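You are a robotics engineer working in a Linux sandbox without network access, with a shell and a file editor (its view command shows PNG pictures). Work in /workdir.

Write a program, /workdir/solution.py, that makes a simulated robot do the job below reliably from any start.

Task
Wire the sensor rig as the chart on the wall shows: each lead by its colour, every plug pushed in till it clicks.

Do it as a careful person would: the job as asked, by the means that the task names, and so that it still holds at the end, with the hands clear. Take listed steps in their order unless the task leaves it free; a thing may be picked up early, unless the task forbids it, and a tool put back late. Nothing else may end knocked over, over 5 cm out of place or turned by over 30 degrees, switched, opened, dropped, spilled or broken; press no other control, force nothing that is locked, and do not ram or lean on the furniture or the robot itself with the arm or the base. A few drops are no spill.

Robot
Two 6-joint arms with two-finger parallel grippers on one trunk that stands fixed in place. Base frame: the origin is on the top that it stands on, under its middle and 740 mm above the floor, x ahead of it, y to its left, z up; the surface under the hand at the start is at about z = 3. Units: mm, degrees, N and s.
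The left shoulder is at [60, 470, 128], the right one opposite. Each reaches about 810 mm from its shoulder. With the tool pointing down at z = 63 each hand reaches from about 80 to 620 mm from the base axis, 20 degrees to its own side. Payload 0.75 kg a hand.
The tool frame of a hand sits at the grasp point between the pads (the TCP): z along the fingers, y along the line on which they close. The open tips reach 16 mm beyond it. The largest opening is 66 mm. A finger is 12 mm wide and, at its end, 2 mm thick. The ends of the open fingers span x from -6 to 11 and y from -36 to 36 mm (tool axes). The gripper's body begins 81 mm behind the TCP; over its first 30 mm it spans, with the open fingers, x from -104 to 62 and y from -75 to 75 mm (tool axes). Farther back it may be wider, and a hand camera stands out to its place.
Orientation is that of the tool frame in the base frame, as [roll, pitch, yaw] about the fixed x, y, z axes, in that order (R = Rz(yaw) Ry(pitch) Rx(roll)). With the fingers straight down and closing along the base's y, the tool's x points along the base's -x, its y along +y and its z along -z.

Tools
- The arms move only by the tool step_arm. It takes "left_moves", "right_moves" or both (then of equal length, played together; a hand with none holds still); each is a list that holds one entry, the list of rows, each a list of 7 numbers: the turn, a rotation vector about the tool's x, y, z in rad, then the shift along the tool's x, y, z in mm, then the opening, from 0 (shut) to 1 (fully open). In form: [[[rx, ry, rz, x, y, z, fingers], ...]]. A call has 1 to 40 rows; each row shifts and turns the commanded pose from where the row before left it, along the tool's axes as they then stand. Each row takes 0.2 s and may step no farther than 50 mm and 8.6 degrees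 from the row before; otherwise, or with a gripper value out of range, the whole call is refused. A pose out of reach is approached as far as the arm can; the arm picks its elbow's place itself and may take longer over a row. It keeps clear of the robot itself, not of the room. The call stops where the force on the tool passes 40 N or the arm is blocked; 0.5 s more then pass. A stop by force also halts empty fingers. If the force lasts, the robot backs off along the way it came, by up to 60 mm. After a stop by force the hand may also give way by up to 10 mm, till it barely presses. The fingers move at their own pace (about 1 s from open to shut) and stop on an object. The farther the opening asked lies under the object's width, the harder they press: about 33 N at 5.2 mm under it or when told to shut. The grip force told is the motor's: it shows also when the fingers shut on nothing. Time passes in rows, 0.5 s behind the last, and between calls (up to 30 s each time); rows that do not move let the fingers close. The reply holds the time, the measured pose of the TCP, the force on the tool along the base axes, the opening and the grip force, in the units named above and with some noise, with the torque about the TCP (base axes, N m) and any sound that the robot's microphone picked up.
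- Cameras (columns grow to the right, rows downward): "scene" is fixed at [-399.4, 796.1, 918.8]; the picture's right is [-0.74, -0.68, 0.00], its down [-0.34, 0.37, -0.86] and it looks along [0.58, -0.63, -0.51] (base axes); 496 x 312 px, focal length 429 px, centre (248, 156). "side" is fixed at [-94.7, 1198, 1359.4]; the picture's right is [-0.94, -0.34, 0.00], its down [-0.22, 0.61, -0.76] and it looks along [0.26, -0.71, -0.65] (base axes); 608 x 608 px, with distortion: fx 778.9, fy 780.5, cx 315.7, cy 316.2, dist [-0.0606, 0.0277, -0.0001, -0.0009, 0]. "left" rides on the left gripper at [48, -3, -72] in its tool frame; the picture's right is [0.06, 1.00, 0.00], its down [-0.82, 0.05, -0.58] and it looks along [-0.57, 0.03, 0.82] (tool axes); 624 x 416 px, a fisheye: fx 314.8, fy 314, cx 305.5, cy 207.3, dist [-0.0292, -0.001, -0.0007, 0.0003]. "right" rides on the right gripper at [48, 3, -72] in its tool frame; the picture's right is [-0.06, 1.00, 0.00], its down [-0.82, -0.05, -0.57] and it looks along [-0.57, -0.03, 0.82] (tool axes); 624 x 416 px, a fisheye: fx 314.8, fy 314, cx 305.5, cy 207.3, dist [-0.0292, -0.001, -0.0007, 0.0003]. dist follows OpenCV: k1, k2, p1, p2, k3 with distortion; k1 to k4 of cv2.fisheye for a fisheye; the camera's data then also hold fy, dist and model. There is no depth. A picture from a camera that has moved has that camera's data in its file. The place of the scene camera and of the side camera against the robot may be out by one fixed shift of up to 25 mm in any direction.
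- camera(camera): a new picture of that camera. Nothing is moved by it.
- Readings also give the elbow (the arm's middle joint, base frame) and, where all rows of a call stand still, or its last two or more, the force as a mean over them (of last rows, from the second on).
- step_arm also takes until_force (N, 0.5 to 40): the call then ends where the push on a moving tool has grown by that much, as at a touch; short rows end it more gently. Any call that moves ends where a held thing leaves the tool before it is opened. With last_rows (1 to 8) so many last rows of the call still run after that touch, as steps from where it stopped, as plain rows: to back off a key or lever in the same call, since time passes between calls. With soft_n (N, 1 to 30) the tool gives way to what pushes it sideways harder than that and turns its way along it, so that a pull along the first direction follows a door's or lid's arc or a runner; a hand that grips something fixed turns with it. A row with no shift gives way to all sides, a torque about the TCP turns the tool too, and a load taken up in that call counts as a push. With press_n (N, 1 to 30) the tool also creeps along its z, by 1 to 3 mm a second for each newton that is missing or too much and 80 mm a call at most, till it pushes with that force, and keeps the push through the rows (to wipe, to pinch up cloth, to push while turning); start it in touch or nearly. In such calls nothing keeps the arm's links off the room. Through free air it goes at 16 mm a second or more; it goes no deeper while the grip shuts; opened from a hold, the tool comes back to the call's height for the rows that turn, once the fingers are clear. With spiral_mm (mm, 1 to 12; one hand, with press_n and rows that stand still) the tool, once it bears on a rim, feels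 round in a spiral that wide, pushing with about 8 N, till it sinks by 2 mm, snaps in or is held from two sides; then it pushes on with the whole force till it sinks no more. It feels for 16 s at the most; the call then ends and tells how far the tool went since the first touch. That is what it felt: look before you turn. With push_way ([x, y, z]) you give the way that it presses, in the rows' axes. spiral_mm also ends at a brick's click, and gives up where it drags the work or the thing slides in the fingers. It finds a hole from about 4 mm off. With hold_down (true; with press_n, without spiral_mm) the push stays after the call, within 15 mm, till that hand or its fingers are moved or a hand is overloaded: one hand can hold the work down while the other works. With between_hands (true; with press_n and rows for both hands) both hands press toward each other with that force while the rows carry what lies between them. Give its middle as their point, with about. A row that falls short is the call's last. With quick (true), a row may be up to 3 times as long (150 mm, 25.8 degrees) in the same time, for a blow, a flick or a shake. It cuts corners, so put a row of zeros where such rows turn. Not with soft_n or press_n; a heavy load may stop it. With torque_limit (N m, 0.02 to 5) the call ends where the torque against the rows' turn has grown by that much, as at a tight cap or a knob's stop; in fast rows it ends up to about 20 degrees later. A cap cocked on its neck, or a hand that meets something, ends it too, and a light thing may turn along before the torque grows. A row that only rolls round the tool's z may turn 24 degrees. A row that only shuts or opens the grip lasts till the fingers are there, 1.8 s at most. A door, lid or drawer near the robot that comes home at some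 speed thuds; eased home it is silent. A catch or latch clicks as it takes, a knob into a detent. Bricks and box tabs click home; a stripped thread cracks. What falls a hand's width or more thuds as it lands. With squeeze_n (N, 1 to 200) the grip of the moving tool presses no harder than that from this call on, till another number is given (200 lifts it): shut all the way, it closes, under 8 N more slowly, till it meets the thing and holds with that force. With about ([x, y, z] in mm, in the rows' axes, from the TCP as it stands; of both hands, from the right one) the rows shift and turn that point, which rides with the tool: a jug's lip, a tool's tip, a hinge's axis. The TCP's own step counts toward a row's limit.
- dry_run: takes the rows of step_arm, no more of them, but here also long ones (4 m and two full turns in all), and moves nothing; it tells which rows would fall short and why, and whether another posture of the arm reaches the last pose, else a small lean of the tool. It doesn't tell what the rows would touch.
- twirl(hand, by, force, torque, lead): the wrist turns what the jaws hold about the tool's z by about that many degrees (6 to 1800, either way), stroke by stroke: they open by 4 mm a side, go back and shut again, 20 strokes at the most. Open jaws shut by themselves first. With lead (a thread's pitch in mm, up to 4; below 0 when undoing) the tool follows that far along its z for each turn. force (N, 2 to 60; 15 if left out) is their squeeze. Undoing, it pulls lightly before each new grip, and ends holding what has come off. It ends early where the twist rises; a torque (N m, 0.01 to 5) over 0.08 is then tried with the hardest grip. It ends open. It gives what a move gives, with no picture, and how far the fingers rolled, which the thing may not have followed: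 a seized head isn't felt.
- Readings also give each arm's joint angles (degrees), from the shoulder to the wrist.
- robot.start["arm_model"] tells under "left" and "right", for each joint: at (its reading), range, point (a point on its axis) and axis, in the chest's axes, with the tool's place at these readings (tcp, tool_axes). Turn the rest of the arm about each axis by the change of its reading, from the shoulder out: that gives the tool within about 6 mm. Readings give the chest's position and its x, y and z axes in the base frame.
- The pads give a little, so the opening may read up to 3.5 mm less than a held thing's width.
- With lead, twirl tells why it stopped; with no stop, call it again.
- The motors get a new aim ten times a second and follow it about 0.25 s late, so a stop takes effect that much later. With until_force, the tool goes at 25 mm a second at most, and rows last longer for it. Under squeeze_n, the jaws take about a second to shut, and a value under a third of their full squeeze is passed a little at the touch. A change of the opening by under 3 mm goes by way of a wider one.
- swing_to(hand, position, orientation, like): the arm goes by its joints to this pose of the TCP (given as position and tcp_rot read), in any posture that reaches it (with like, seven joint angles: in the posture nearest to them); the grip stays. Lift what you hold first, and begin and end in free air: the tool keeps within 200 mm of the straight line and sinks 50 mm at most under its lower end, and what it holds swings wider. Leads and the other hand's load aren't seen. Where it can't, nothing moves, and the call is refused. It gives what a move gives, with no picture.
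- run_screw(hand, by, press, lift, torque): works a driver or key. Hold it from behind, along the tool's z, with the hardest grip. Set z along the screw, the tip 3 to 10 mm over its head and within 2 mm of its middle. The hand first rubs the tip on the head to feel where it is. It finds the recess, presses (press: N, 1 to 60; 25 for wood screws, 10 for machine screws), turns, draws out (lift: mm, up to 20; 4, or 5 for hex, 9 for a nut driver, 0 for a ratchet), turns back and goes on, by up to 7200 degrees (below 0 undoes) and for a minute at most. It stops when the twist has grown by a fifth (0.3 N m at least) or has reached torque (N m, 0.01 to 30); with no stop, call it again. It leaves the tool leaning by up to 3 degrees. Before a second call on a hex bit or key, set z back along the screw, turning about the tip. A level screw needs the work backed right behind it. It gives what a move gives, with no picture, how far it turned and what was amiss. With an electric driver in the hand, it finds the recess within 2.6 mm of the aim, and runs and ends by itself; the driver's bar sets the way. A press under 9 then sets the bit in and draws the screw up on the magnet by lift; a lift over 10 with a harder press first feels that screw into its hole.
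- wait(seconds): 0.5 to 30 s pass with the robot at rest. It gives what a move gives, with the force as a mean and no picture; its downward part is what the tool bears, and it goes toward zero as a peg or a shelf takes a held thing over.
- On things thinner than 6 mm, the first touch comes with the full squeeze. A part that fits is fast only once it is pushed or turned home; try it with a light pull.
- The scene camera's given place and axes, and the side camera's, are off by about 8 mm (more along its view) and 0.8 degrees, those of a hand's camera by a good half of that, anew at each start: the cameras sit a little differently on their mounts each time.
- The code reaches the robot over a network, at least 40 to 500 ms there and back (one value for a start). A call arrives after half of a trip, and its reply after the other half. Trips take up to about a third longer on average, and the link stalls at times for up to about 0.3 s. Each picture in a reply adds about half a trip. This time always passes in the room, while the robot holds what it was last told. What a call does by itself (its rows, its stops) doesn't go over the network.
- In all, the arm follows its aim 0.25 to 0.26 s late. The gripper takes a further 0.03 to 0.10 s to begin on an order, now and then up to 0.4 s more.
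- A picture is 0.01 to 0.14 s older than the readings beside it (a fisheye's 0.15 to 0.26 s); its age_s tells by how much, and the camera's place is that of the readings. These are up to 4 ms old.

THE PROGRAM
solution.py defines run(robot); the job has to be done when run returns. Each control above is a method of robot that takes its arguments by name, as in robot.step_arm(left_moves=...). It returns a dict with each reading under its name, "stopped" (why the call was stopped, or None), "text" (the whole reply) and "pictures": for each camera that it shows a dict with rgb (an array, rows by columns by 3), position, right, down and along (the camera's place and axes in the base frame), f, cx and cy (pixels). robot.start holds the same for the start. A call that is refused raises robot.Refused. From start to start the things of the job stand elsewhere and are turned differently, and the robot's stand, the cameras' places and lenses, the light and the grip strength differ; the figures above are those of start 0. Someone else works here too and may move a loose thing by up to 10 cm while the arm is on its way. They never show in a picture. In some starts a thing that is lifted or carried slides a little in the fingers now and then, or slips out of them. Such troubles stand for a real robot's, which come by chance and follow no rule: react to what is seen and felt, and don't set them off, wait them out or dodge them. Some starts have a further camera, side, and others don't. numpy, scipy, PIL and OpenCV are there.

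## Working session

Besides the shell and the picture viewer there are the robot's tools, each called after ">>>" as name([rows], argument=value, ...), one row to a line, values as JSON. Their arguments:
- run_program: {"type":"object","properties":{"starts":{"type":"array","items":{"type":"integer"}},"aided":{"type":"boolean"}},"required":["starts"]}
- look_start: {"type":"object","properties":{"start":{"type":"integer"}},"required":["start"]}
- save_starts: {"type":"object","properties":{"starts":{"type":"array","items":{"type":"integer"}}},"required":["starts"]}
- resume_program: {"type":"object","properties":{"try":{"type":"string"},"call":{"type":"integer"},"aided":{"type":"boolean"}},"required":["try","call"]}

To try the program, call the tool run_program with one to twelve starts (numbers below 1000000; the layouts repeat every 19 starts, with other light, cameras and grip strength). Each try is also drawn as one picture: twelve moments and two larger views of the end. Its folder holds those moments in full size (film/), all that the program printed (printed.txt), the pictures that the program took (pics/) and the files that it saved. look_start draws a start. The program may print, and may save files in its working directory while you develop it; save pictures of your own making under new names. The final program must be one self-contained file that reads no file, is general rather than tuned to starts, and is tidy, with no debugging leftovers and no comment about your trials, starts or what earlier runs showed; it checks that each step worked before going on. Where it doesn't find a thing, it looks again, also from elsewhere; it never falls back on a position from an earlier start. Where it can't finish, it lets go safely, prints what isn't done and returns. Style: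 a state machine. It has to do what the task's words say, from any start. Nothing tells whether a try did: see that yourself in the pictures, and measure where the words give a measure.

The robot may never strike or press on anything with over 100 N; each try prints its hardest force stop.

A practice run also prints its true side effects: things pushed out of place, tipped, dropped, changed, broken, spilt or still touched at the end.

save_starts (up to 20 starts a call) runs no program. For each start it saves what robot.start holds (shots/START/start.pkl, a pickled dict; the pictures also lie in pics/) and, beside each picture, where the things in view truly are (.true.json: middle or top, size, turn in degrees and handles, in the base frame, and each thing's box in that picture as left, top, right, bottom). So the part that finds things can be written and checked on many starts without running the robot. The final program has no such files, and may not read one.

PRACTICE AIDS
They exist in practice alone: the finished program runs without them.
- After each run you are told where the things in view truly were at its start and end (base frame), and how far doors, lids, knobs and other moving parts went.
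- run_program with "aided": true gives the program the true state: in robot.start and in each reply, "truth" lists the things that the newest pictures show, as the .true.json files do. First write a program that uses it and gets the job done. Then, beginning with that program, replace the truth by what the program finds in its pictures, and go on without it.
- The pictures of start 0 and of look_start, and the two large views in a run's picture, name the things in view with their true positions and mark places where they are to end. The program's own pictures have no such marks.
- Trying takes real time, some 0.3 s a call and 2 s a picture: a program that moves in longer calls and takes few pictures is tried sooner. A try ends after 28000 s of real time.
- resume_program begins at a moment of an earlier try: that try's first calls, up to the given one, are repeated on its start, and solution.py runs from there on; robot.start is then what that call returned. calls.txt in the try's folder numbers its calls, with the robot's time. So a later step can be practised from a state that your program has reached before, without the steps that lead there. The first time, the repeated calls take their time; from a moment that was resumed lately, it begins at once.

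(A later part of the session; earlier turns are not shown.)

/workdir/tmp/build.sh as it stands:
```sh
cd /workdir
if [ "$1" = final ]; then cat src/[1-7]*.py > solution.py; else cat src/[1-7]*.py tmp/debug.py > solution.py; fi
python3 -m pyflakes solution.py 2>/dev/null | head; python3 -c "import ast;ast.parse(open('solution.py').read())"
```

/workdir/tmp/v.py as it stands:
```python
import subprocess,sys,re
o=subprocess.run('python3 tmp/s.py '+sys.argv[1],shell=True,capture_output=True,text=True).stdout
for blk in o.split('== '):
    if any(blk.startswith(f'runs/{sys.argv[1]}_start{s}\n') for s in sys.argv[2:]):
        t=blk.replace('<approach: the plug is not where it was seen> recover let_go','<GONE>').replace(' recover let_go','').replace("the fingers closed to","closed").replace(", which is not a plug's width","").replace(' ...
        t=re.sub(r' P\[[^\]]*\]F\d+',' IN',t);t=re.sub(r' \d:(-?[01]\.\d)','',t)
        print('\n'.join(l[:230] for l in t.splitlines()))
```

>>> run_program(starts=[600023,600004,600025,600014])

```text
start 600023: the program ran to its end; ended at 576 s after 425 calls; force stops 0; side effects: none; picture: runs/062_start600023/film.png
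truly, at the start (base frame, mm): yellow lead middle [260.0, -75.0, 6.0]; yellow plug middle [385.0, -97.0, 11.0], turned -119.0 degrees; yellow plug middle [344.0, -170.0, 11.0], turned -119.0 degrees; blue lead middle [251.0, 29.0, 6.0]; blue plug middle [376.0, 46.0, 11.0], turned -101.0 degrees; blue plug middle [360.0, -36.0, 11.0], turned -101.0 degrees; orange lead middle [175.0, -320.0, 6.0]; orange plug middle [299.0, -299.0, 11.0], turned -99.0 degrees; orange plug middle [286.0, -381.0, 11.0], turned -99.0 degrees; green lead middle [298.0, -327.0, 8.0]; green plug middle [402.0, -269.0, 11.0], turned -72.0 degrees; green plug middle [428.0, -349.0, 11.0], turned -71.0 degrees; small oiler middle [210.0, 180.0, 59.0], turned -90.0 degrees; marking blue tin middle [210.0, 255.0, 16.0], turned -90.0 degrees; red caddy middle [400.0, 290.0, 15.0], turned -90.0 degrees; orange oilstone middle [200.0, 338.0, 13.0], turned 0.0 degrees
truly, at the end (base frame, mm): yellow lead middle [355.0, -69.0, 30.0]; yellow plug middle [461.0, 40.0, 52.0], turned -91.0 degrees; yellow plug middle [461.0, -177.0, 52.0], turned -90.0 degrees; blue lead middle [345.0, -90.0, 28.0]; blue plug middle [461.0, -50.0, 53.0], turned -90.0 degrees; blue plug middle [461.0, -132.0, 52.0], turned -90.0 degrees; orange lead middle [344.0, -307.0, 29.0]; orange plug middle [461.0, -268.0, 53.0], turned -90.0 degrees; orange plug middle [460.0, -350.0, 53.0], turned -89.0 degrees; green lead middle [356.0, -325.0, 29.0]; green plug middle [461.0, -223.0, 53.0], turned -90.0 degrees; green plug middle [460.0, -440.0, 54.0], turned -90.0 degrees; black loupe middle [210.0, 410.0, 20.0], turned -90.0 degrees; orange oilstone middle [200.0, 338.0, 13.0], turned 0.0 degrees; red caddy middle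 [400.0, 290.0, 15.0], turned -90.0 degrees; marking blue tin middle [210.0, 255.0, 16.0], turned -90.0 degrees
The rig is wired as the chart shows.

start 600004: the program ran to its end; ended at 557 s after 411 calls; force stops 0; side effects: none; picture: runs/062_start600004/film.png
truly, at the start (base frame, mm): yellow lead middle [260.0, -75.0, 6.0]; yellow plug middle [385.0, -97.0, 11.0], turned -119.0 degrees; yellow plug middle [344.0, -170.0, 11.0], turned -119.0 degrees; blue lead middle [251.0, 29.0, 6.0]; blue plug middle [376.0, 46.0, 11.0], turned -101.0 degrees; blue plug middle [360.0, -36.0, 11.0], turned -101.0 degrees; orange lead middle [175.0, -320.0, 6.0]; orange plug middle [299.0, -299.0, 11.0], turned -99.0 degrees; orange plug middle [286.0, -381.0, 11.0], turned -99.0 degrees; green lead middle [298.0, -327.0, 8.0]; green plug middle [402.0, -269.0, 11.0], turned -71.0 degrees; green plug middle [428.0, -349.0, 11.0], turned -71.0 degrees; black loupe middle [210.0, 410.0, 20.0], turned -90.0 degrees; red caddy middle [400.0, 290.0, 15.0], turned -90.0 degrees; orange oilstone middle [200.0, 338.0, 13.0], turned 0.0 degrees; marking blue tin middle [210.0, 255.0, 16.0], turned -90.0 degrees
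truly, at the end (base frame, mm): yellow lead middle [355.0, -70.0, 32.0]; yellow plug middle [461.0, 40.0, 52.0], turned -91.0 degrees; yellow plug middle [461.0, -177.0, 53.0], turned -90.0 degrees; blue lead middle [345.0, -87.0, 29.0]; blue plug middle [461.0, -50.0, 53.0], turned -90.0 degrees; blue plug middle [461.0, -132.0, 53.0], turned -90.0 degrees; orange lead middle [344.0, -306.0, 33.0]; orange plug middle [460.0, -268.0, 54.0], turned -90.0 degrees; orange plug middle [461.0, -350.0, 54.0], turned -91.0 degrees; green lead middle [357.0, -322.0, 31.0]; green plug middle [461.0, -223.0, 53.0], turned -89.0 degrees; green plug middle [461.0, -440.0, 54.0], turned -91.0 degrees; black loupe middle [210.0, 410.0, 20.0], turned -90.0 degrees; orange oilstone middle [200.0, 338.0, 13.0], turned 0.0 degrees; red caddy middle [400.0, 290.0, 15.0], turned -90.0 degrees; marking blue tin middle [210.0, 255.0, 16.0], turned -90.0 degrees
push: no click with the nose -1 mm in
The rig is wired as the chart shows.

start 600025: the program ran to its end; ended at 612 s after 476 calls; force stops 0; side effects: none; picture: runs/062_start600025/film.png
truly, at the start (base frame, mm): yellow lead middle [185.0, -82.0, 6.0]; yellow plug middle [311.0, -83.0, 11.0], turned -109.0 degrees; yellow plug middle [284.0, -161.0, 11.0], turned -109.0 degrees; blue lead middle [314.0, -58.0, 6.0]; blue plug middle [398.0, -29.0, 11.0], turned -60.0 degrees; blue plug middle [440.0, -101.0, 11.0], turned -60.0 degrees; orange lead middle [145.0, -293.0, 6.0]; orange plug middle [271.0, -277.0, 11.0], turned -105.0 degrees; orange plug middle [252.0, -362.0, 11.0], turned -99.0 degrees; green lead middle [233.0, -307.0, 6.0]; green plug middle [355.0, -272.0, 11.0],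 turned -93.0 degrees; green plug middle [350.0, -357.0, 11.0], turned -94.0 degrees; black loupe middle [210.0, 410.0, 20.0], turned -90.0 degrees; red caddy middle [400.0, 290.0, 15.0], turned -90.0 degrees; orange oilstone middle [200.0, 338.0, 13.0], turned 0.0 degrees; marking blue tin middle [210.0, 255.0, 16.0], turned -90.0 degrees
truly, at the end (base frame, mm): yellow lead middle [356.0, -70.0, 28.0]; yellow plug middle [461.0, 40.0, 53.0], turned -89.0 degrees; yellow plug middle [461.0, -178.0, 52.0], turned -90.0 degrees; blue lead middle [376.0, -35.0, 32.0]; blue plug middle [461.0, -50.0, 53.0], turned -90.0 degrees; blue plug middle [461.0, -133.0, 53.0], turned -89.0 degrees; orange lead middle [345.0, -308.0, 28.0]; orange plug middle [461.0, -268.0, 53.0], turned -90.0 degrees; orange plug middle [461.0, -350.0, 53.0], turned -90.0 degrees; green lead middle [354.0, -330.0, 35.0]; green plug middle [461.0, -223.0, 53.0], turned -90.0 degrees; green plug middle [461.0, -440.0, 54.0], turned -91.0 degrees; black loupe middle [210.0, 410.0, 20.0], turned -90.0 degrees; red caddy middle [400.0, 290.0, 15.0], turned -90.0 degrees; marking blue tin middle [210.0, 255.0, 16.0], turned -90.0 degrees; small oiler middle [210.0, 180.0, 59.0], turned -90.0 degrees
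push: no click with the nose -1 mm in
push: no click with the nose -0 mm in
The rig is wired as the chart shows.

start 600014: the program ran to its end; ended at 588 s after 449 calls; force stops 0; side effects: none; picture: runs/062_start600014/film.png
truly, at the start (base frame, mm): yellow lead middle [186.0, -108.0, 7.0]; yellow plug middle [305.0, -67.0, 11.0], turned -90.0 degrees; yellow plug middle [305.0, -150.0, 11.0], turned -90.0 degrees; blue lead middle [274.0, -57.0, 6.0]; blue plug middle [363.0, 33.0, 11.0], turned -64.0 degrees; blue plug middle [399.0, -43.0, 11.0], turned -64.0 degrees; orange lead middle [268.0, -394.0, 6.0]; orange plug middle [389.0, -355.0, 11.0], turned -91.0 degrees; orange plug middle [387.0, -439.0, 11.0], turned -91.0 degrees; green lead middle [204.0, -212.0, 6.0]; green plug middle [330.0, -215.0, 11.0], turned -111.0 degrees; green plug middle [300.0, -293.0, 11.0], turned -111.0 degrees; black loupe middle [210.0, 410.0, 20.0], turned -90.0 degrees; red caddy middle [400.0, 290.0, 15.0], turned -90.0 degrees; orange oilstone middle [200.0, 338.0, 13.0], turned 0.0 degrees; marking blue tin middle [210.0, 255.0, 16.0], turned -90.0 degrees
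truly, at the end (base frame, mm): yellow lead middle [355.0, -69.0, 32.0]; yellow plug middle [461.0, 40.0, 53.0], turned -89.0 degrees; yellow plug middle [461.0, -177.0, 53.0], turned -90.0 degrees; blue lead middle [345.0, -99.0, 30.0]; blue plug middle [460.0, -50.0, 54.0], turned -88.0 degrees; blue plug middle [461.0, -133.0, 53.0], turned -89.0 degrees; orange lead middle [345.0, -313.0, 31.0]; orange plug middle [461.0, -268.0, 53.0], turned -89.0 degrees; orange plug middle [461.0, -350.0, 54.0], turned -90.0 degrees; green lead middle [354.0, -330.0, 34.0]; green plug middle [461.0, -223.0, 53.0], turned -89.0 degrees; green plug middle [461.0, -440.0, 54.0], turned -91.0 degrees; black loupe middle [210.0, 410.0, 20.0], turned -90.0 degrees; orange oilstone middle [200.0, 338.0, 13.0], turned 0.0 degrees; marking blue tin middle [210.0, 255.0, 16.0], turned -90.0 degrees; red caddy middle [400.0, 290.0, 15.0], turned -90.0 degrees
take: the fingers closed to 2.8 mm, which is not a plug's width
push: no click with the nose 0 mm in
The rig is wired as the chart shows.
```

```bash
cd /workdir; for s in 600023 600004 600025 600014; do echo == $s; grep -B3 -A2 '^# retreat' runs/062_start$s/log.txt | grep -v '^#trace' | cut -c1-140; done
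```

```text
== 600023
417s pic60 survey orange [-168.6 -116.    10.5] h-10 -> 5 right p32 r0 b0 c0.0
422s pic62 approach [-169.8 -115.2   12.2] tilt -2 fit 0.86 risk 0.14
# back 12 aside 0 gap 26 err [ 0.9 -0.1  0.2]
# retreat 57 way.back 12
439s pic63 take gap 13.8 hold [-11.8  -0.1  20. ]
452s pic64 line_up entry [-3.5 -0.6  0.3] bias [-0.1  0.2 -0.1] hold [-11.9  -0.1  19.9] pitch 31 roll 0 F 20
== 600004
432s pic61 survey orange [-172.8 -102.4   10.6] h-10 -> 5 right p32 r0 b0 c0.0
437s pic63 approach [-174.1 -101.3   12.8] tilt -0 fit 0.83 risk 0.14
# back 12 aside 0 gap 26 err [ 1.9 -1.2  0.7]
# retreat 57 way.back 12
454s pic64 take gap 13.2 hold [-12.6  -0.3  22.1]
467s pic65 line_up entry [-2.7 -0.1 -0.5] bias [-0.   0.1 -0.4] hold [-12.2  -0.3  21.6] pitch 33 roll 0 F 23
== 600025
229s pic39 survey green [-121.7 -164.9   10.9] h-31 -> 7 right p32 r0 b0 c0.5
235s pic41 approach [-121.9 -164.7   11.3] tilt -1 fit 0.78 risk 0.19
# back 0 aside -27 gap 26 err [-0.5  1.2 -0.5]
# retreat 45 way.back 0
255s pic42 take gap 13.2 hold [-11.7  -0.3  22.1]
268s pic43 line_up entry [-1.7 -0.8  0.5] bias [-0.1  0.6 -0. ] hold [-10.9  -0.3  21.4] pitch 32 roll 0 F 20
== 600014
```

```bash
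cd /workdir; ls runs/062_start600025/film; python3 tmp/v.py 062 600025 600014
```

```text
00_0s.png
01_25s.png
02_64s.png
03_87s.png
04_112s.png
05_155s.png
06_193s.png
07_268s.png
08_331s.png
09_412s.png
10_566s.png
11_612s.png
runs/062_start600014
 find_rig pic5 read_chart pic8 prepare_left_arm <# b<y>
pic16 o(-83,-155) h-1>5 r f0.94 g13.9 IN <# b<y g<o>
pic24 y(-167,49) h-0>3 r f0.96 g13.8 IN <# b<y g<o g<y>
pic32 o(-86,-242) h-22>6 r f0.94 g13.1 IN <# b<y g<y>
pic40 y(-165,137) h37>0 r c1.0 f0.93 g13.2 IN
pic48 b(-73,159) h26>2 r f0.94 g13.8 IN
pic56 g(-142,-17) h-21>4 r f0.96 g14.2 IN <# b<g>
pic64 g(-172,-95) h-21>7 r c0.1 f0.86 risk0.22 <# back 36 aside 0 gap 26 err [-0.1 -0.3 -0.5]> g2.8 <take: closed 2.8 mm> <# b<g>
pic70 g(-141,-123) h-43>7 r c0.1 f0.95 g13.1 IN
pic75 b(-111,238) h30>1 r f0.94 g13.1 <push: no click with the nose 0 mm in> IN IN
pic81 survey inspect <The rig is wired as the chart shows.>
runs/062_start600025
 find_rig pic5 read_chart pic7 prepare_left_arm
pic15 g(-117,-73) h-3>4 r f0.94 g13.9 IN <# b<y g<o>
pic23 o(-220,-163) h-10>6 r p27 r-14 b0 c4.3 f0.94 g13.7 IN <# b<y g<o>
pic31 o(-189,-28) h48>5 r p22 r0 b0 c1.7 f0.94 g12.8 IN <# b<y>
pic39 g(-122,-165) h-31>7 r c0.5 f0.78 risk0.19 <# back 0 aside -27 gap 26 err [-0.5  1.2 -0.5]> <# retreat 45 way.back 0> g13.2 <push: no click with the nose -1 mm in> IN IN <# b<y>
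pic49 y(-189,37) h-19>3 r f0.93 g14.3 IN
pic57 y(-159,112) h1>0 r c0.9 f0.93 risk0.37 <# back 0 aside -27 gap 26 err [-1.5  3.4 -0.6]> g13.0 IN
pic62 b(-75,174) h30>1 r f0.94 g14.2 IN
pic67 b(-32,100) h29>2 r f0.94 g13.9 <push: no click with the nose -0 mm in> IN IN
pic73 survey inspect press_home
pic78 survey 4:None inspect <The rig is wired as the chart shows.>
```

View /workdir/runs/062_start600025/film.png

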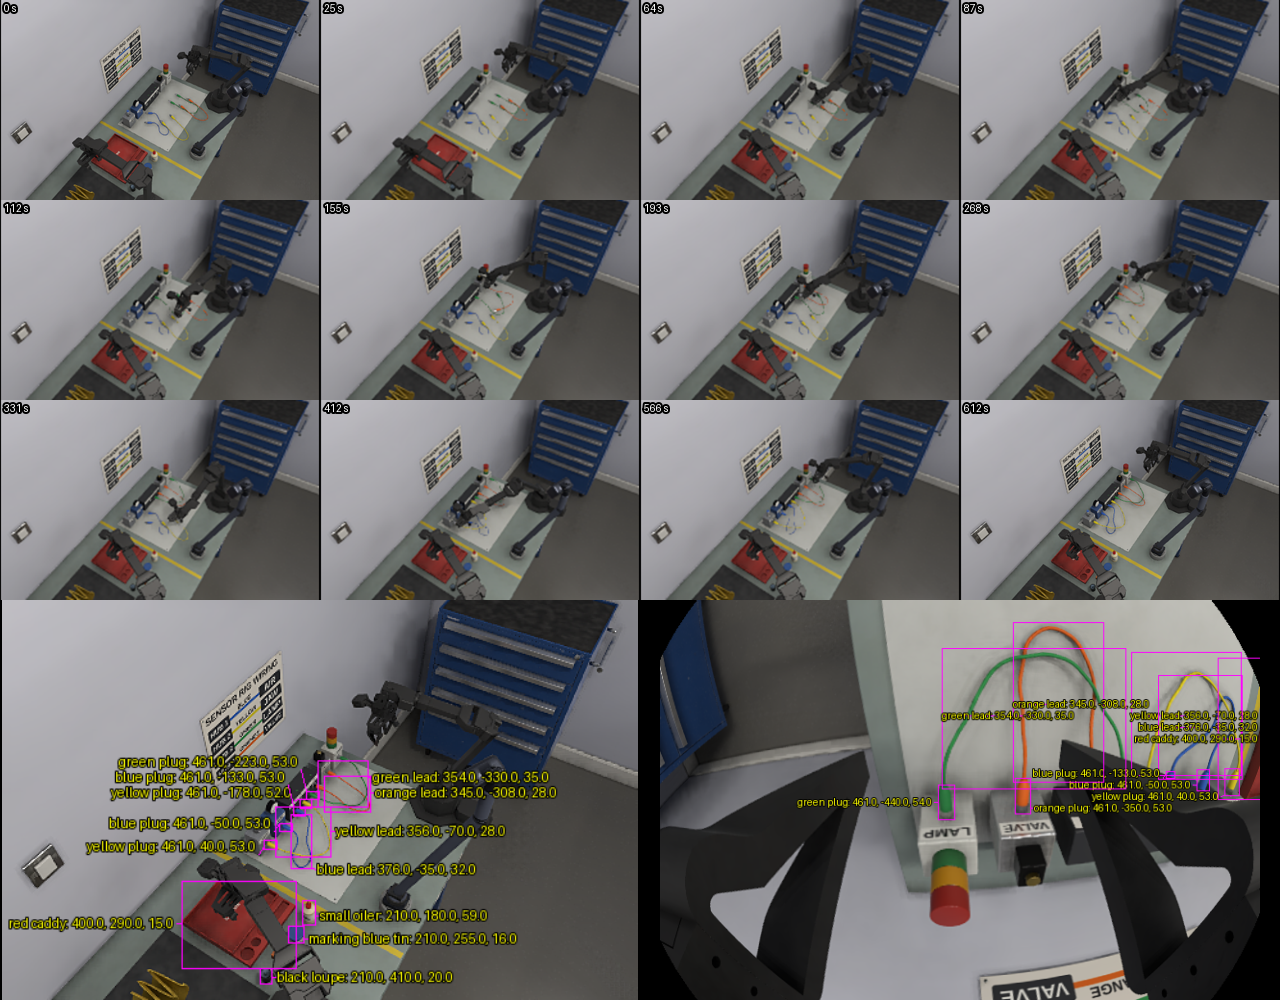

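```bash
cd /workdir; bash tmp/build.sh final; awk 'length>120' solution.py; wc -l solution.py; cp solution.py tmp/sol_v45.py; rm -rf tmp/src_v45; cp -r src tmp/src_v45; grep -n "open(\|pickle\|truth\|import " solution.py
```

```text
2071 solution.py
16:import contextlib
17:import copy
18:import functools
19:import itertools
20:from collections import Counter, defaultdict
21:from dataclasses import dataclass
22:from typing import NamedTuple
24:import cv2
25:import numpy as np
26:from scipy import ndimage
27:from scipy.spatial.transform import Rotation
```

>>> run_program(starts=[600026,600027,600028,600029,600030])

```text
start 600026: the program ran to its end; ended at 603 s after 390 calls; force stops 0; side effects: none; picture: runs/063_start600026/film.png
truly, at the start (base frame, mm): yellow lead middle [168.0, -228.0, 6.0]; yellow plug middle [288.0, -186.0, 11.0], turned -90.0 degrees; yellow plug middle [288.0, -269.0, 11.0], turned -90.0 degrees; blue lead middle [288.0, -15.0, 6.0]; blue plug middle [412.0, -37.0, 11.0], turned -120.0 degrees; blue plug middle [371.0, -110.0, 11.0], turned -120.0 degrees; orange lead middle [285.0, -323.0, 7.0]; orange plug middle [401.0, -272.0, 11.0], turned -85.0 degrees; orange plug middle [408.0, -356.0, 11.0], turned -85.0 degrees; green lead middle [240.0, -265.0, 7.0]; green plug middle [361.0, -226.0, 11.0], turned -92.0 degrees; green plug middle [358.0, -311.0, 11.0], turned -92.0 degrees; black loupe middle [210.0, 410.0, 20.0], turned -90.0 degrees; red caddy middle [400.0, 290.0, 15.0], turned -90.0 degrees; orange oilstone middle [200.0, 338.0, 13.0], turned 0.0 degrees; marking blue tin middle [210.0, 255.0, 16.0], turned -90.0 degrees
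truly, at the end (base frame, mm): yellow lead middle [355.0, -68.0, 33.0]; yellow plug middle [461.0, 40.0, 52.0], turned -90.0 degrees; yellow plug middle [461.0, -178.0, 53.0], turned -89.0 degrees; blue lead middle [345.0, -93.0, 28.0]; blue plug middle [461.0, -50.0, 53.0], turned -91.0 degrees; blue plug middle [461.0, -132.0, 53.0], turned -90.0 degrees; orange lead middle [345.0, -311.0, 31.0]; orange plug middle [461.0, -268.0, 54.0], turned -90.0 degrees; orange plug middle [461.0, -350.0, 54.0], turned -90.0 degrees; green lead middle [354.0, -332.0, 34.0]; green plug middle [460.0, -223.0, 54.0], turned -88.0 degrees; green plug middle [460.0, -440.0, 54.0], turned -90.0 degrees; black loupe middle [210.0, 410.0, 20.0], turned -90.0 degrees; orange oilstone middle [200.0, 338.0, 13.0], turned 0.0 degrees; red caddy middle [400.0, 290.0, 15.0], turned -90.0 degrees; marking blue tin middle [210.0, 255.0, 16.0], turned -90.0 degrees
The rig is wired as the chart shows.

start 600027: the program ran to its end; ended at 619 s after 450 calls; force stops 0; side effects: none; picture: runs/063_start600027/film.png
truly, at the start (base frame, mm): yellow lead middle [182.0, -163.0, 6.0]; yellow plug middle [297.0, -111.0, 11.0], turned -85.0 degrees; yellow plug middle [304.0, -194.0, 11.0], turned -85.0 degrees; blue lead middle [242.0, 29.0, 6.0]; blue plug middle [368.0, 43.0, 11.0], turned -103.0 degrees; blue plug middle [349.0, -39.0, 11.0], turned -103.0 degrees; orange lead middle [274.0, -342.0, 8.0]; orange plug middle [397.0, -375.0, 11.0], turned -122.0 degrees; orange plug middle [350.0, -443.0, 11.0], turned -125.0 degrees; green lead middle [302.0, -265.0, 6.0]; green plug middle [392.0, -176.0, 11.0], turned -65.0 degrees; green plug middle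 [428.0, -252.0, 11.0], turned -65.0 degrees; small oiler middle [210.0, 180.0, 59.0], turned -90.0 degrees; marking blue tin middle [210.0, 255.0, 16.0], turned -90.0 degrees; red caddy middle [400.0, 290.0, 15.0], turned -90.0 degrees; orange oilstone middle [200.0, 338.0, 13.0], turned 0.0 degrees
truly, at the end (base frame, mm): yellow lead middle [355.0, -70.0, 35.0]; yellow plug middle [461.0, 40.0, 53.0], turned -90.0 degrees; yellow plug middle [461.0, -177.0, 53.0], turned -89.0 degrees; blue lead middle [345.0, -93.0, 30.0]; blue plug middle [462.0, -50.0, 53.0], turned -90.0 degrees; blue plug middle [461.0, -133.0, 54.0], turned -89.0 degrees; orange lead middle [344.0, -309.0, 32.0]; orange plug middle [461.0, -267.0, 53.0], turned -90.0 degrees; orange plug middle [460.0, -350.0, 54.0], turned -91.0 degrees; green lead middle [354.0, -330.0, 34.0]; green plug middle [461.0, -222.0, 54.0], turned -89.0 degrees; green plug middle [460.0, -440.0, 54.0], turned -91.0 degrees; black loupe middle [210.0, 410.0, 20.0], turned -90.0 degrees; orange oilstone middle [200.0, 338.0, 13.0], turned 0.0 degrees; red caddy middle [400.0, 290.0, 15.0], turned -90.0 degrees; marking blue tin middle [210.0, 255.0, 16.0], turned -90.0 degrees
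The rig is wired as the chart shows.

start 600028: the program ran to its end; ended at 608 s after 390 calls; force stops 0; side effects: none; picture: runs/063_start600028/film.png
truly, at the start (base frame, mm): yellow lead middle [218.0, -149.0, 6.0]; yellow plug middle [324.0, -79.0, 11.0], turned -76.0 degrees; yellow plug middle [345.0, -160.0, 11.0], turned -76.0 degrees; blue lead middle [277.0, -2.0, 6.0]; blue plug middle [389.0, 58.0, 11.0], turned -81.0 degrees; blue plug middle [402.0, -25.0, 11.0], turned -81.0 degrees; orange lead middle [175.0, -322.0, 6.0]; orange plug middle [298.0, -290.0, 11.0], turned -95.0 degrees; orange plug middle [291.0, -374.0, 11.0], turned -95.0 degrees; green lead middle [308.0, -293.0, 6.0]; green plug middle [410.0, -217.0, 11.0], turned -73.0 degrees; green plug middle [435.0, -298.0, 11.0], turned -73.0 degrees; black loupe middle [210.0, 410.0, 20.0], turned -90.0 degrees; red caddy middle [400.0, 290.0, 15.0], turned -90.0 degrees; orange oilstone middle [200.0, 338.0, 13.0], turned 0.0 degrees; marking blue tin middle [210.0, 255.0, 16.0], turned -90.0 degrees
truly, at the end (base frame, mm): yellow lead middle [355.0, -68.0, 31.0]; yellow plug middle [461.0, 40.0, 52.0], turned -90.0 degrees; yellow plug middle [460.0, -178.0, 53.0], turned -89.0 degrees; blue lead middle [345.0, -87.0, 28.0]; blue plug middle [461.0, -50.0, 52.0], turned -90.0 degrees; blue plug middle [461.0, -132.0, 53.0], turned -90.0 degrees; orange lead middle [344.0, -312.0, 29.0]; orange plug middle [461.0, -268.0, 53.0], turned -89.0 degrees; orange plug middle [461.0, -350.0, 53.0], turned -90.0 degrees; green lead middle [354.0, -332.0, 33.0]; green plug middle [461.0, -223.0, 53.0], turned -89.0 degrees; green plug middle [461.0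, -440.0, 54.0], turned -91.0 degrees; black loupe middle [210.0, 410.0, 20.0], turned -90.0 degrees; orange oilstone middle [200.0, 338.0, 13.0], turned 0.0 degrees; red caddy middle [400.0, 290.0, 15.0], turned -90.0 degrees; marking blue tin middle [210.0, 255.0, 16.0], turned -90.0 degrees
The rig is wired as the chart shows.

start 600029: the program ran to its end; ended at 653 s after 463 calls; force stops 0; side effects: none; picture: runs/063_start600029/film.png
truly, at the start (base frame, mm): yellow lead middle [173.0, -261.0, 6.0]; yellow plug middle [285.0, -202.0, 11.0], turned -82.0 degrees; yellow plug middle [297.0, -285.0, 11.0], turned -82.0 degrees; blue lead middle [240.0, 22.0, 6.0]; blue plug middle [360.0, 61.0, 11.0], turned -91.0 degrees; blue plug middle [359.0, -23.0, 11.0], turned -91.0 degrees; orange lead middle [280.0, -384.0, 6.0]; orange plug middle [406.0, -371.0, 11.0], turned -103.0 degrees; orange plug middle [386.0, -453.0, 11.0], turned -103.0 degrees; green lead middle [297.0, -243.0, 11.0]; green plug middle [416.0, -213.0, 11.0], turned -94.0 degrees; green plug middle [411.0, -298.0, 11.0], turned -93.0 degrees; black loupe middle [210.0, 410.0, 20.0], turned -90.0 degrees; red caddy middle [400.0, 290.0, 15.0], turned -90.0 degrees; orange oilstone middle [200.0, 338.0, 13.0], turned 0.0 degrees; marking blue tin middle [210.0, 255.0, 16.0], turned -90.0 degrees
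truly, at the end (base frame, mm): yellow lead middle [354.0, -69.0, 34.0]; yellow plug middle [461.0, 39.0, 53.0], turned -88.0 degrees; yellow plug middle [461.0, -178.0, 53.0], turned -89.0 degrees; blue lead middle [345.0, -94.0, 28.0]; blue plug middle [461.0, -50.0, 53.0], turned -89.0 degrees; blue plug middle [461.0, -132.0, 52.0], turned -90.0 degrees; orange lead middle [345.0, -303.0, 29.0]; orange plug middle [461.0, -267.0, 52.0], turned -89.0 degrees; orange plug middle [461.0, -350.0, 54.0], turned -90.0 degrees; green lead middle [355.0, -329.0, 31.0]; green plug middle [461.0, -223.0, 53.0], turned -89.0 degrees; green plug middle [461.0, -440.0, 53.0], turned -91.0 degrees; black loupe middle [210.0, 410.0, 20.0], turned -90.0 degrees; orange oilstone middle [200.0, 338.0, 13.0], turned 0.0 degrees; red caddy middle [400.0, 290.0, 15.0], turned -90.0 degrees; marking blue tin middle [210.0, 255.0, 16.0], turned -90.0 degrees
prepare_left_arm: the left arm could not be calibrated
The rig is wired as the chart shows.

start 600030: the program ran to its end; ended at 526 s after 393 calls; force stops 0; side effects: none; picture: runs/063_start600030/film.png
truly, at the start (base frame, mm): yellow lead middle [215.0, -157.0, 6.0]; yellow plug middle [323.0, -91.0, 11.0], turned -77.0 degrees; yellow plug middle [341.0, -173.0, 11.0], turned -79.0 degrees; blue lead middle [228.0, 15.0, 6.0]; blue plug middle [349.0, 51.0, 11.0], turned -93.0 degrees; blue plug middle [345.0, -33.0, 11.0], turned -93.0 degrees; orange lead middle [265.0, -378.0, 6.0]; orange plug middle [391.0, -373.0, 11.0], turned -107.0 degrees; orange plug middle [367.0, -453.0, 11.0], turned -107.0 degrees; green lead middle [270.0, -253.0, 6.0]; green plug middle [395.0, -233.0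, 11.0], turned -101.0 degrees; green plug middle [379.0, -316.0, 11.0], turned -101.0 degrees; black loupe middle [210.0, 410.0, 20.0], turned -90.0 degrees; red caddy middle [400.0, 290.0, 15.0], turned -90.0 degrees; orange oilstone middle [200.0, 338.0, 13.0], turned 0.0 degrees; marking blue tin middle [210.0, 255.0, 16.0], turned -90.0 degrees
truly, at the end (base frame, mm): yellow lead middle [355.0, -68.0, 31.0]; yellow plug middle [461.0, 40.0, 53.0], turned -89.0 degrees; yellow plug middle [461.0, -177.0, 53.0], turned -90.0 degrees; blue lead middle [345.0, -87.0, 28.0]; blue plug middle [461.0, -50.0, 52.0], turned -91.0 degrees; blue plug middle [461.0, -132.0, 53.0], turned -90.0 degrees; orange lead middle [345.0, -305.0, 30.0]; orange plug middle [461.0, -267.0, 53.0], turned -90.0 degrees; orange plug middle [461.0, -350.0, 54.0], turned -91.0 degrees; green lead middle [355.0, -333.0, 33.0]; green plug middle [461.0, -223.0, 54.0], turned -88.0 degrees; green plug middle [461.0, -440.0, 54.0], turned -90.0 degrees; black loupe middle [210.0, 410.0, 20.0], turned -90.0 degrees; orange oilstone middle [200.0, 338.0, 13.0], turned 0.0 degrees; red caddy middle [400.0, 290.0, 15.0], turned -90.0 degrees; marking blue tin middle [210.0, 255.0, 16.0], turned -90.0 degrees
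The rig is wired as the chart shows.
```

```bash
cd /workdir; ls runs/063_start600029/pics | grep png | head -20; cat tmp/p.sh; sed -n 1,200p src/20_calibration.py
```

```text
000_left.png
000_right.png
000_scene.png
000_side.png
002_right.png
005_right.png
007_right.png
010_right.png
013_right.png
017_right.png
019_right.png
023_left.png
026_left.png
028_left.png
031_left.png
037_right.png
040_right.png
042_right.png
045_right.png
047_right.png
# usage: p.sh run ncols idx...   (1-based 'pic' numbers of the log)
r=$1;n=$2;shift;shift;F=()
for i in "$@"; do F+=($(ls -v runs/${r}*/pics/*.png | grep -v '/000_' | sed -n ${i}p)); done
python3 tmp/m.py tmp/a.png $n "${F[@]}"
# ---------------------------------------------------------------- kinematics and calibration

class Chain:
    """An arm's kinematics in the base frame, as its motors read it."""

    def __init__(self, start, side):
        model = start["arm_model"][side]
        self.used = [i for i, axis in enumerate(model["axis"]) if np.linalg.norm(axis) > 0.5]
        chest = Pose(np.array(start["chest position"], float), np.array(start["chest axes"], float).T)
        self.home = np.radians(model["at"])[self.used]
        self.limits = np.radians(model["range"])[self.used]
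        self.points = chest.apply(np.array(model["point"]))[self.used]
        self.axes = unit((np.array(model["axis"]) @ chest.R.T)[self.used])
        self.tool = chest @ Pose(np.array(model["tcp"], float), nearest_rotation(np.array(model["tool_axes"]).T))

    def links(self, q):
        """The tool's pose, and each joint's axis and a point on it."""
        R, shift = np.eye(3), np.zeros(3)
        axes, points = np.empty((6, 3)), np.empty((6, 3))
        for j, joint in enumerate(turn(self.axes * (q - self.home)[:, None])):
            axes[j], points[j] = R @ self.axes[j], R @ self.points[j] + shift
            R = R @ joint
            shift = points[j] - R @ self.points[j]
        return Pose(shift, R) @ self.tool, axes, points

    def pose(self, q):
        return self.links(q)[0]

    def elbow_bend(self, q):
        """The angle between upper arm and forearm; below zero where the elbow is stretched beyond straight."""
        _, axes, points = self.links(q)
        upper_arm, forearm = points[2] - points[1], points[4] - points[2]
        return np.arctan2(np.cross(upper_arm, forearm) @ axes[2], upper_arm @ forearm)

    def jacobian(self, q, point=None):
        pose, axes, points = self.links(q)
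        return np.vstack([np.cross(axes, (pose.p if point is None else point) - points).T, axes.T])

    def solve(self, goal, q):
        """The joint angles near q that come closest to the goal, and the miss in mm."""
        scale = np.array([1, 1, 1, 200, 200, 200.0])
        for _ in range(40):
            miss = self.pose(q).step_to(goal) * scale
            if np.abs(miss).max() < 0.01:
                break
            J = self.jacobian(q) * scale[:, None]
            step = np.linalg.solve(J.T @ J + 25 * np.eye(6), J.T @ miss)
            q = np.clip(q + step / max(1, np.abs(step).max() / 0.4), *self.limits.T)
        return q, float(np.linalg.norm(miss))

    def loads(self, q):
        """Rough torques (N m) that the arm's own weight puts on its joints."""
        pose, axes, points = self.links(q)
        masses = ((1, 0.8, 0.25 * points[1] + 0.75 * points[2]), (2, 0.75, 0.5 * (points[2] + points[4])),
                  (5, 0.9, pose.p - 115 * pose.R[:, 2]))
        torques = np.zeros(6)
        for last, mass, centre in masses:
            n = last + 1
            torques[:n] += mass * 9.8e-3 * (np.cross(centre - points[:n], -Z) * axes[:n]).sum(1)
        return torques


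class Calibration:
    """Estimates where the rig stands and how each arm and camera differ from their readings.

    Unknowns: the rig's place and yaw in the base frame and, for each arm, the joints' offsets,
    the joints' flex under the arm's weight, the camera's shift and turn on its mount and the
    arm's shift and turn on its seat.
    """
    RIG_SPREAD = np.array([70, 150, 2, 8 * DEG])
    OFFSET_SPREAD = np.array([1.2, 1.2, 1.2, 3, 2, 3]) * DEG
    FLEX_SPREAD = np.array([1e-3, 0.15, 0.2, 0.3, 0.4, 1e-3]) * DEG
    MOUNT_SPREAD = np.r_[[5.0] * 3, [0.6 * DEG] * 3]
    SEAT_SPREAD = np.r_[[1.0] * 3, [0.5 * DEG] * 3]
    UNMODELLED = np.diag(np.r_[[0.6] * 3, [0.12 * DEG] * 3] ** 2)

    def __init__(self, start):
        self.chains, self.mounts, self.first = {}, {}, {}
        for n, side in enumerate(("right", "left")):
            self.chains[side] = Chain(start, side)
            self.mounts[side] = read_pose(start, side).inverse() @ View(start["pictures"][side]).reported
            self.first[side] = 4 + 24 * n
        arm = np.r_[self.OFFSET_SPREAD, self.FLEX_SPREAD, self.MOUNT_SPREAD, self.SEAT_SPREAD]
        self.prior_weight = np.diag(np.r_[self.RIG_SPREAD, arm, arm] ** -2.0)
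        self.prior = np.zeros(len(self.prior_weight))
        self.x = self.prior.copy()
        self.covariance = np.linalg.inv(self.prior_weight)
        self.sightings = []

    def assume_rig(self, x, y):
        self.sightings = []
        self.prior[:2] = x, y
        self.x = self.prior.copy()
        self.covariance = np.linalg.inv(self.prior_weight)

    @property
    def base(self):
        """The base frame, seen from the rig's."""
        return Pose(self.x[:3], turn(self.x[3] * Z)).inverse()

    def _part(self, side, part):
        return slice(self.first[side] + 6 * part, self.first[side] + 6 * part + 6)

    def _bend(self, side, q):
        return self.x[self._part(side, 0)] + self.x[self._part(side, 1)] * self.chains[side].loads(q)

    def mount(self, side):
        return self.mounts[side].nudged(self.x[self._part(side, 2)])

    def seat(self, side):
        """The frame of an arm's readings, seen from the rig's."""
        foot = Pose(self.chains[side].points[0], np.eye(3))
        return self.base @ foot.nudged(self.x[self._part(side, 3)]) @ foot.inverse()

    def tool(self, side, q):
        """The tool's true pose at these readings."""
        return self.seat(side) @ self.chains[side].pose(q + self._bend(side, q))

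    def joints(self, side, goal, q):
        """The readings near q that put the tool truly at the goal, and the miss in mm."""
        goal = self.seat(side).inverse() @ goal
        for _ in range(2):
            bent, miss = self.chains[side].solve(goal, q + self._bend(side, q))
            q = bent - self._bend(side, bent)
        return q, miss

    def camera(self, side, q):
        """The camera's true pose at these readings, and its derivative by the unknowns."""
        chain, base = self.chains[side], self.seat(side)
        bent = q + self._bend(side, q)
        tool = chain.pose(bent)
        camera = tool @ self.mount(side)
        A = np.zeros((6, len(self.x)))
        J = np.kron(np.eye(2), base.R) @ chain.jacobian(bent, camera.p)
        A[:, self._part(side, 0)] = J
        A[:, self._part(side, 1)] = J * chain.loads(q)
        A[:, self._part(side, 2)] = np.kron(np.eye(2), base.R @ tool.R)
        swing = np.block([[np.eye(3), np.cross(camera.p - chain.points[0], np.eye(3))], [np.zeros((3, 3)), np.eye(3)]])
        A[:, self._part(side, 3)] = np.kron(np.eye(2), base.R) @ swing
        camera = base @ camera
        A[:3, :3] = -base.R
        A[:, 3] = -np.r_[np.cross(Z, camera.p), Z]
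        return camera, A

    def expect(self, side, q):
        camera, A = self.camera(side, q)
        return camera, A @ self.covariance @ A.T + self.UNMODELLED

    def add_mount(self, side, step, weight):
        """Takes in the mount's error as measured from the fingers."""
        part = self._part(side, 2)
        self.prior[part] = self.x[part] = step
        self.prior_weight[part, part] = weight
        self.solve()

    def add_sighting(self, side, q, pose, weight):
        """Takes in a camera pose measured from the rig's face, which is too low to tell its pitch well."""
        swing = np.r_[np.cross(Y, pose.p - 65 * Z), Y] * 0.5 * DEG
        noise = self.UNMODELLED + np.outer(swing, swing)
        self.sightings.append((side, q, pose, weight @ np.linalg.inv(np.eye(6) + noise @ weight)))
        self.solve()

    def solve(self):
        for _ in range(6):
            H, b = self.prior_weight.copy(), self.prior_weight @ (self.prior - self.x)
            for n, (side, q, pose, weight) in enumerate(self.sightings):
                camera, A = self.camera(side, q)
                miss = camera.step_to(pose)
                if 3 < n < len(self.sightings) - 1:
                    weight = weight / (1 + miss @ weight @ miss / 30)
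                H += A.T @ weight @ A
                b += A.T @ weight @ miss
            self.covariance = np.linalg.inv(H)
            step = self.covariance @ b
            self.x = self.x + step
            if step @ H @ step < 20:
                break


def read_pose(reading, side):
    R = Rotation.from_euler("xyz", reading[side + "_tcp_rot"], degrees=True).as_matrix()
    return Pose(np.array(reading[side + "_position"], float), R)


def finger_outline(gap):
    """Points, tangents and outward directions on the fingertips' outline, in the tool frame."""
    points, tangents, outward = [], [], []
    for sign in (-1, 1):
        sides = ((TIP_NEAR, TIP_FAR, np.linspace(0.15, 0.85, 8), -Y),
                 (TIP_FAR, FINGER_FAR, np.linspace(0.05, 1, 16), -Y),
                 (TIP_NEAR + TIP_THICKNESS * Y, FINGER_NEAR, np.linspace(0.1, 1, 12), X + 0.5 * Z))
        for a, b, shares, out in sides:
            mirror = np.array([1, sign, 1])
            points.append((a + shares[:, None] * (b - a) + 0.5 * gap * Y) * mirror)
            tangents.append(np.tile(unit(b - a) * mirror, (len(shares), 1)))
            outward.append(np.tile(unit(out) * mirror, (len(shares), 1)))
    return np.vstack(points), np.vstack(tangents), np.vstack(outward)


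def measure_mount(views, nominal):
```

```bash
cd /workdir; P=runs/063_start600029/pics; python3 tmp/m.py tmp/a.png 2 $P/023_left.png $P/026_left.png $P/028_left.png $P/031_left.png; sed -n 200,260p src/20_calibration.py; grep -n "def look" -A45 src/50_arm.py
```

```text
def measure_mount(views, nominal):
    """The camera's error on its mount and the weight of it, from views of the open fingers."""
    view = copy.copy(views[0])
    image = np.max([v.grey for v in views], axis=0)
    points, tangents, outward = finger_outline(view.gap)
    sight = points - nominal.p
    across = unit(np.cross(tangents, sight))
    across *= np.sign((across * outward).sum(1))[:, None]
    shifts = np.array(list(itertools.product(np.arange(-15, 15.1, 1.25), repeat=3)))
    view.pose = nominal
    inner = view.sample(image, (points - across)[None] - shifts[:, None])
    outer = view.sample(image, (points + across)[None] - shifts[:, None])
    step = np.r_[shifts[np.clip((outer - inner) / (outer + inner + 10), -0.1, 0.3).mean(1).argmax()], np.zeros(3)]
    prior = np.diag(Calibration.MOUNT_SPREAD ** -2.0)
    for reach in (2, 1.5, 1, 0.7):
        view.pose = nominal.nudged(step)
        edges = find_edges(view, image, points, tangents, across, reach, 1)
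        usable = edges.slope > 4
        if usable.sum() < 40:
            return None
        pixels, J = view.pose_jacobian(points, view.pose)
        misses, J = edges.misses(pixels), np.einsum("na,nab->nb", edges.normals, J)
        weighted = J.T * robust_weights(misses, usable) / 8
        step = step - np.linalg.solve(weighted @ J + prior, weighted @ misses + prior @ step)
    if np.mean(usable & (np.abs(misses) < 0.8)) < 0.6:
        return None
    return step, weighted @ J + prior


162:    def look(self, filled, match=0, hold=None):
163-        """A picture with its true pose. With match, at least so many sockets must be recognised."""
164-        reply = self.robot.camera(camera=self.side)
165-        self._listen(reply)
166-        view, calibration = View(reply["pictures"][self.side], self.gap, hold), self.calibration
167-        self.q = self.chain.solve(view.reported @ calibration.mounts[self.side].inverse(), self.q)[0]
168-        locate(view, calibration, self.side, self.q, filled, match)
169-        return view
170-
171-
172-def locate(view, calibration, side, q, filled, match):
173-    """Sets a view's true pose from the rig's face, if that shows, and improves the calibration."""
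174-    to_tool = calibration.mount(side).inverse()
175-    expected, covariance = calibration.expect(side, q)
176-    view.pose = expected
177-    view.tool = expected @ to_tool
178-    if match:
179-        count, pose = match_sockets(view, covariance)
180-        if count < match:
181-            return
182-        view.pose, view.tool = pose, pose @ to_tool
183-    sighting = fit_face(view, covariance, filled)
184-    if sighting is None:
185-        view.pose = expected
186-    else:
187-        calibration.add_sighting(side, q, *sighting)
188-        view.located = True
189-    view.tool = view.pose @ calibration.mount(side).inverse()
190-
191-
```

View /workdir/tmp/a.png

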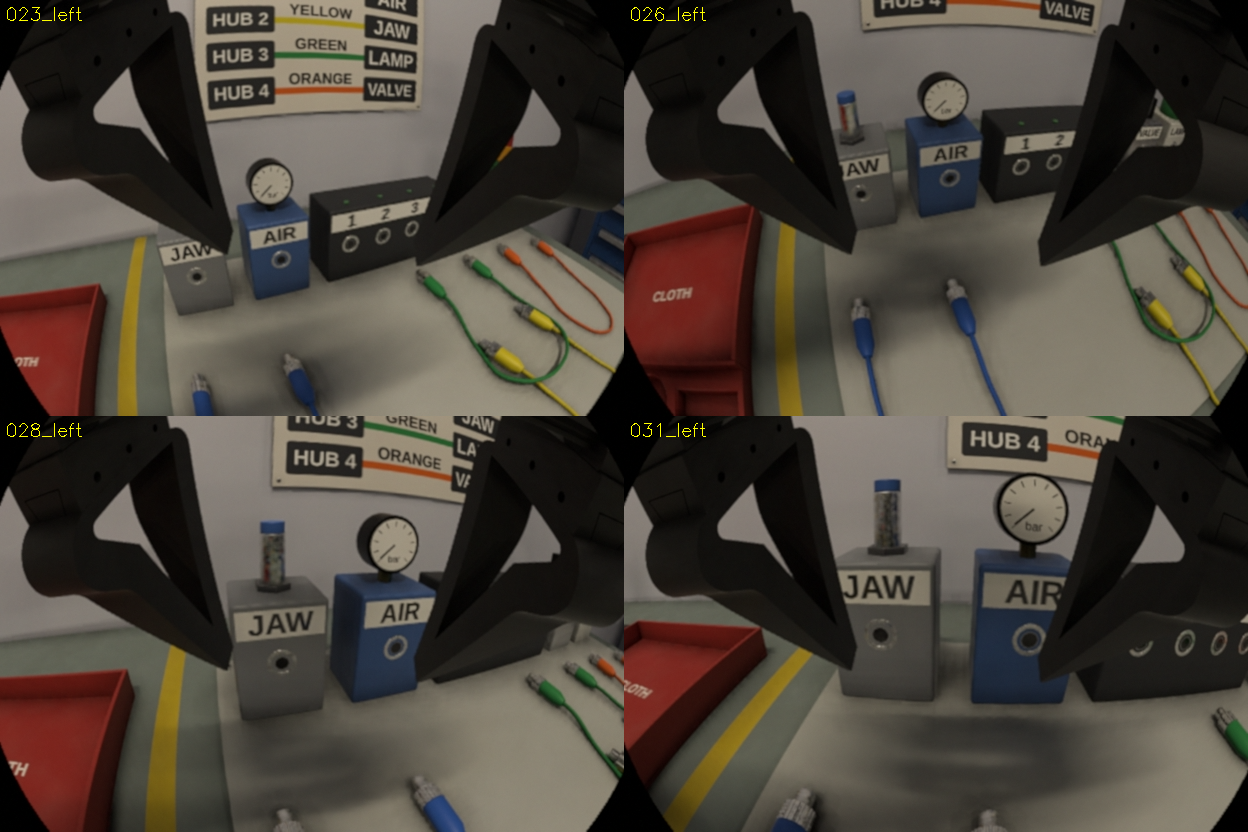

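>>> save_starts(starts=[600029])

```text
shots/600029: start.pkl, pics/000_scene.true.json, pics/000_right.true.json, pics/000_left.true.json, pics/000_side.true.json
```

```bash
cd /workdir; cat runs/063_start600029/pics/023_left.json; echo; head -40 runs/063_start600029/calls.txt | cut -c1-150; grep -n "^class View" -A60 src/10_geometry.py; ls tmp/*.py
```

```text
{"position": [234.5, 15.5, 230.0], "right": [0.3752, 0.9269, 0.0091], "down": [0.3934, -0.1682, 0.9039], "along": [0.8393, -0.3356, -0.4278], "f": 314.8, "cx": 305.5, "cy": 207.3, "fy": 314.0, "dist": [-0.0292, -0.001, -0.0007, 0.0003], "model": "fisheye", "age_s": 0.256}
1 2.9 s step_arm
2 3.0 s camera
3 5.8 s step_arm
4 6.0 s camera
5 8.7 s step_arm
6 8.9 s camera
7 11.6 s step_arm
8 11.7 s camera
9 13.9 s step_arm
10 15.9 s step_arm
11 16.1 s camera
12 18.0 s step_arm
13 20.3 s step_arm
14 20.5 s camera
15 22.8 s step_arm
16 23.0 s camera
17 26.4 s step_arm
18 30.7 s step_arm
19 30.9 s camera
20 33.2 s step_arm
21 33.4 s camera
22 35.8 s step_arm
23 35.9 s camera
24 38.5 s step_arm
25 38.7 s camera
26 40.8 s step_arm
27 42.6 s step_arm
28 46.3 s step_arm
29 49.4 s step_arm
30 49.5 s camera
31 52.5 s step_arm
32 52.7 s camera
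33 55.0 s step_arm
34 55.2 s camera
35 58.5 s step_arm
36 58.7 s camera
37 62.5 s step_arm
38 62.7 s camera
39 65.1 s step_arm
40 65.3 s camera
124:class View:
125-    """A fisheye picture, white-balanced, with its camera's pose, the fingers' gap and the hold on a plug."""
126-
127-    def __init__(self, picture, gap=FULL_GAP, hold=None):
128-        self.gap, self.hold = gap, hold
129-        self.focal = np.array([picture["f"], picture.get("fy", picture["f"])])
130-        self.centre = np.array([picture["cx"], picture["cy"]])
131-        self.dist = np.asarray(picture["dist"], float)
132-        axes = np.column_stack([picture["right"], picture["down"], picture["along"]])
133-        self.reported = Pose(np.asarray(picture["position"], float), nearest_rotation(axes))
134-        self.pose = self.reported
135-        self.tool = None
136-        self.located = False
137-        rgb = np.asarray(picture["rgb"], np.float32)
138-        sample = rgb[::3, ::3].reshape(-1, 3)
139-        level = sample.mean(1)
140-        neutral = (level > 70) & (level < 235) & (np.ptp(sample, axis=1) < 0.3 * level)
141-        if neutral.sum() > 50:
142-            rgb = rgb / np.median(sample[neutral] / level[neutral, None], axis=0)
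143-        self.rgb = rgb
144-        self.grey = rgb.mean(2)
145-
146-    @functools.cached_property
147-    def chroma(self):
148-        return {colour: chroma(self.rgb, colour) for colour in HUES}
149-
150-    @functools.cached_property
151-    def coloured(self):
152-        return {colour: is_coloured(self.chroma[colour], self.grey) for colour in HUES}
153-
154-    @functools.cached_property
155-    def ground(self):
156-        """Where each pixel's ray comes down to the height of a lying plug; far off if it never does."""
157-        height, width = self.grey.shape
158-        pixels = np.stack(np.meshgrid(np.arange(width), np.arange(height)), -1).astype(float)
159-        rays = self.rays(pixels)
160-        fall = np.where(self.inside(pixels, 2), np.minimum(rays[..., 2], -1e-3), -1e-3)
161-        return (self.pose.p + rays * ((LYING_Z - self.pose.p[2]) / fall)[..., None]).astype(np.float32)
162-
163-    @functools.cached_property
164-    def lead_width(self):
165-        """Room enough, in pixels, for the width of a lead near the mat."""
166-        return int(np.clip(3400 / (self.pose.p[2] - LYING_Z), 9, 37)) | 1
167-
168-    @functools.cached_property
169-    def covered(self):
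170-        """For each colour, where leads of the other colours may hide it."""
171-        others = {colour: np.any([self.coloured[other] for other in other_colours(colour)], axis=0) for colour in HUES}
172-        return {colour: widened(others[colour], 5 + self.lead_width // 20 * 2) for colour in HUES}
173-
174-    @functools.cached_property
175-    def mended(self):
176-        """Each colour's strength, carried on under the leads that cross it."""
177-        bridge = disc(self.lead_width)
178-        return {colour: np.where(self.covered[colour], cv2.morphologyEx(own, cv2.MORPH_CLOSE, bridge), own)
179-                for colour, own in self.chroma.items()}
180-
181-    def _stretch(self, angle):
182-        a2, k = angle * angle, self.dist
183-        return 1 + a2 * (k[0] + a2 * (k[1] + a2 * (k[2] + a2 * k[3])))
184-
tmp/base.py
tmp/debug.py
tmp/exp_common.py
tmp/exp_pull.py
tmp/faults.py
tmp/faults_b.py
tmp/faults_c.py
tmp/geo.py
tmp/kin.py
tmp/m.py
tmp/mont.py
tmp/mount.py
tmp/plug0.py
tmp/repro7.py
tmp/repro7b.py
tmp/rig0.py
tmp/s.py
tmp/seed.py
tmp/sol_019.py
tmp/sol_v42.py
tmp/sol_v43.py
tmp/sol_v44.py
tmp/sol_v45.py
tmp/starts.py
tmp/sub.py
tmp/t1.py
tmp/t10.py
tmp/t11.py
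tmp/t12.py
tmp/t13.py
tmp/t14.py
tmp/t15.py
tmp/t16.py
tmp/t17.py
tmp/t18.py
tmp/t19.py
tmp/t2.py
tmp/t20.py
tmp/t21.py
tmp/t22.py
tmp/t23.py
tmp/t24.py
tmp/t25.py
tmp/t26.py
tmp/t27.py
tmp/t28.py
tmp/t29.py
tmp/t3.py
tmp/t30.py
tmp/t31.py
tmp/t32.py
tmp/t33.py
tmp/t34.py
tmp/t35.py
tmp/t36.py
tmp/t37.py
tmp/t38.py
tmp/t39.py
tmp/t4.py
tmp/t40.py
tmp/t41.py
tmp/t42.py
tmp/t43.py
tmp/t44.py
tmp/t45.py
tmp/t46.py
tmp/t47.py
tmp/t48.py
tmp/t49.py
tmp/t5.py
tmp/t6.py
tmp/t7.py
tmp/t8.py
tmp/t9.py
tmp/tails.py
tmp/v.py
tmp/w.py
```

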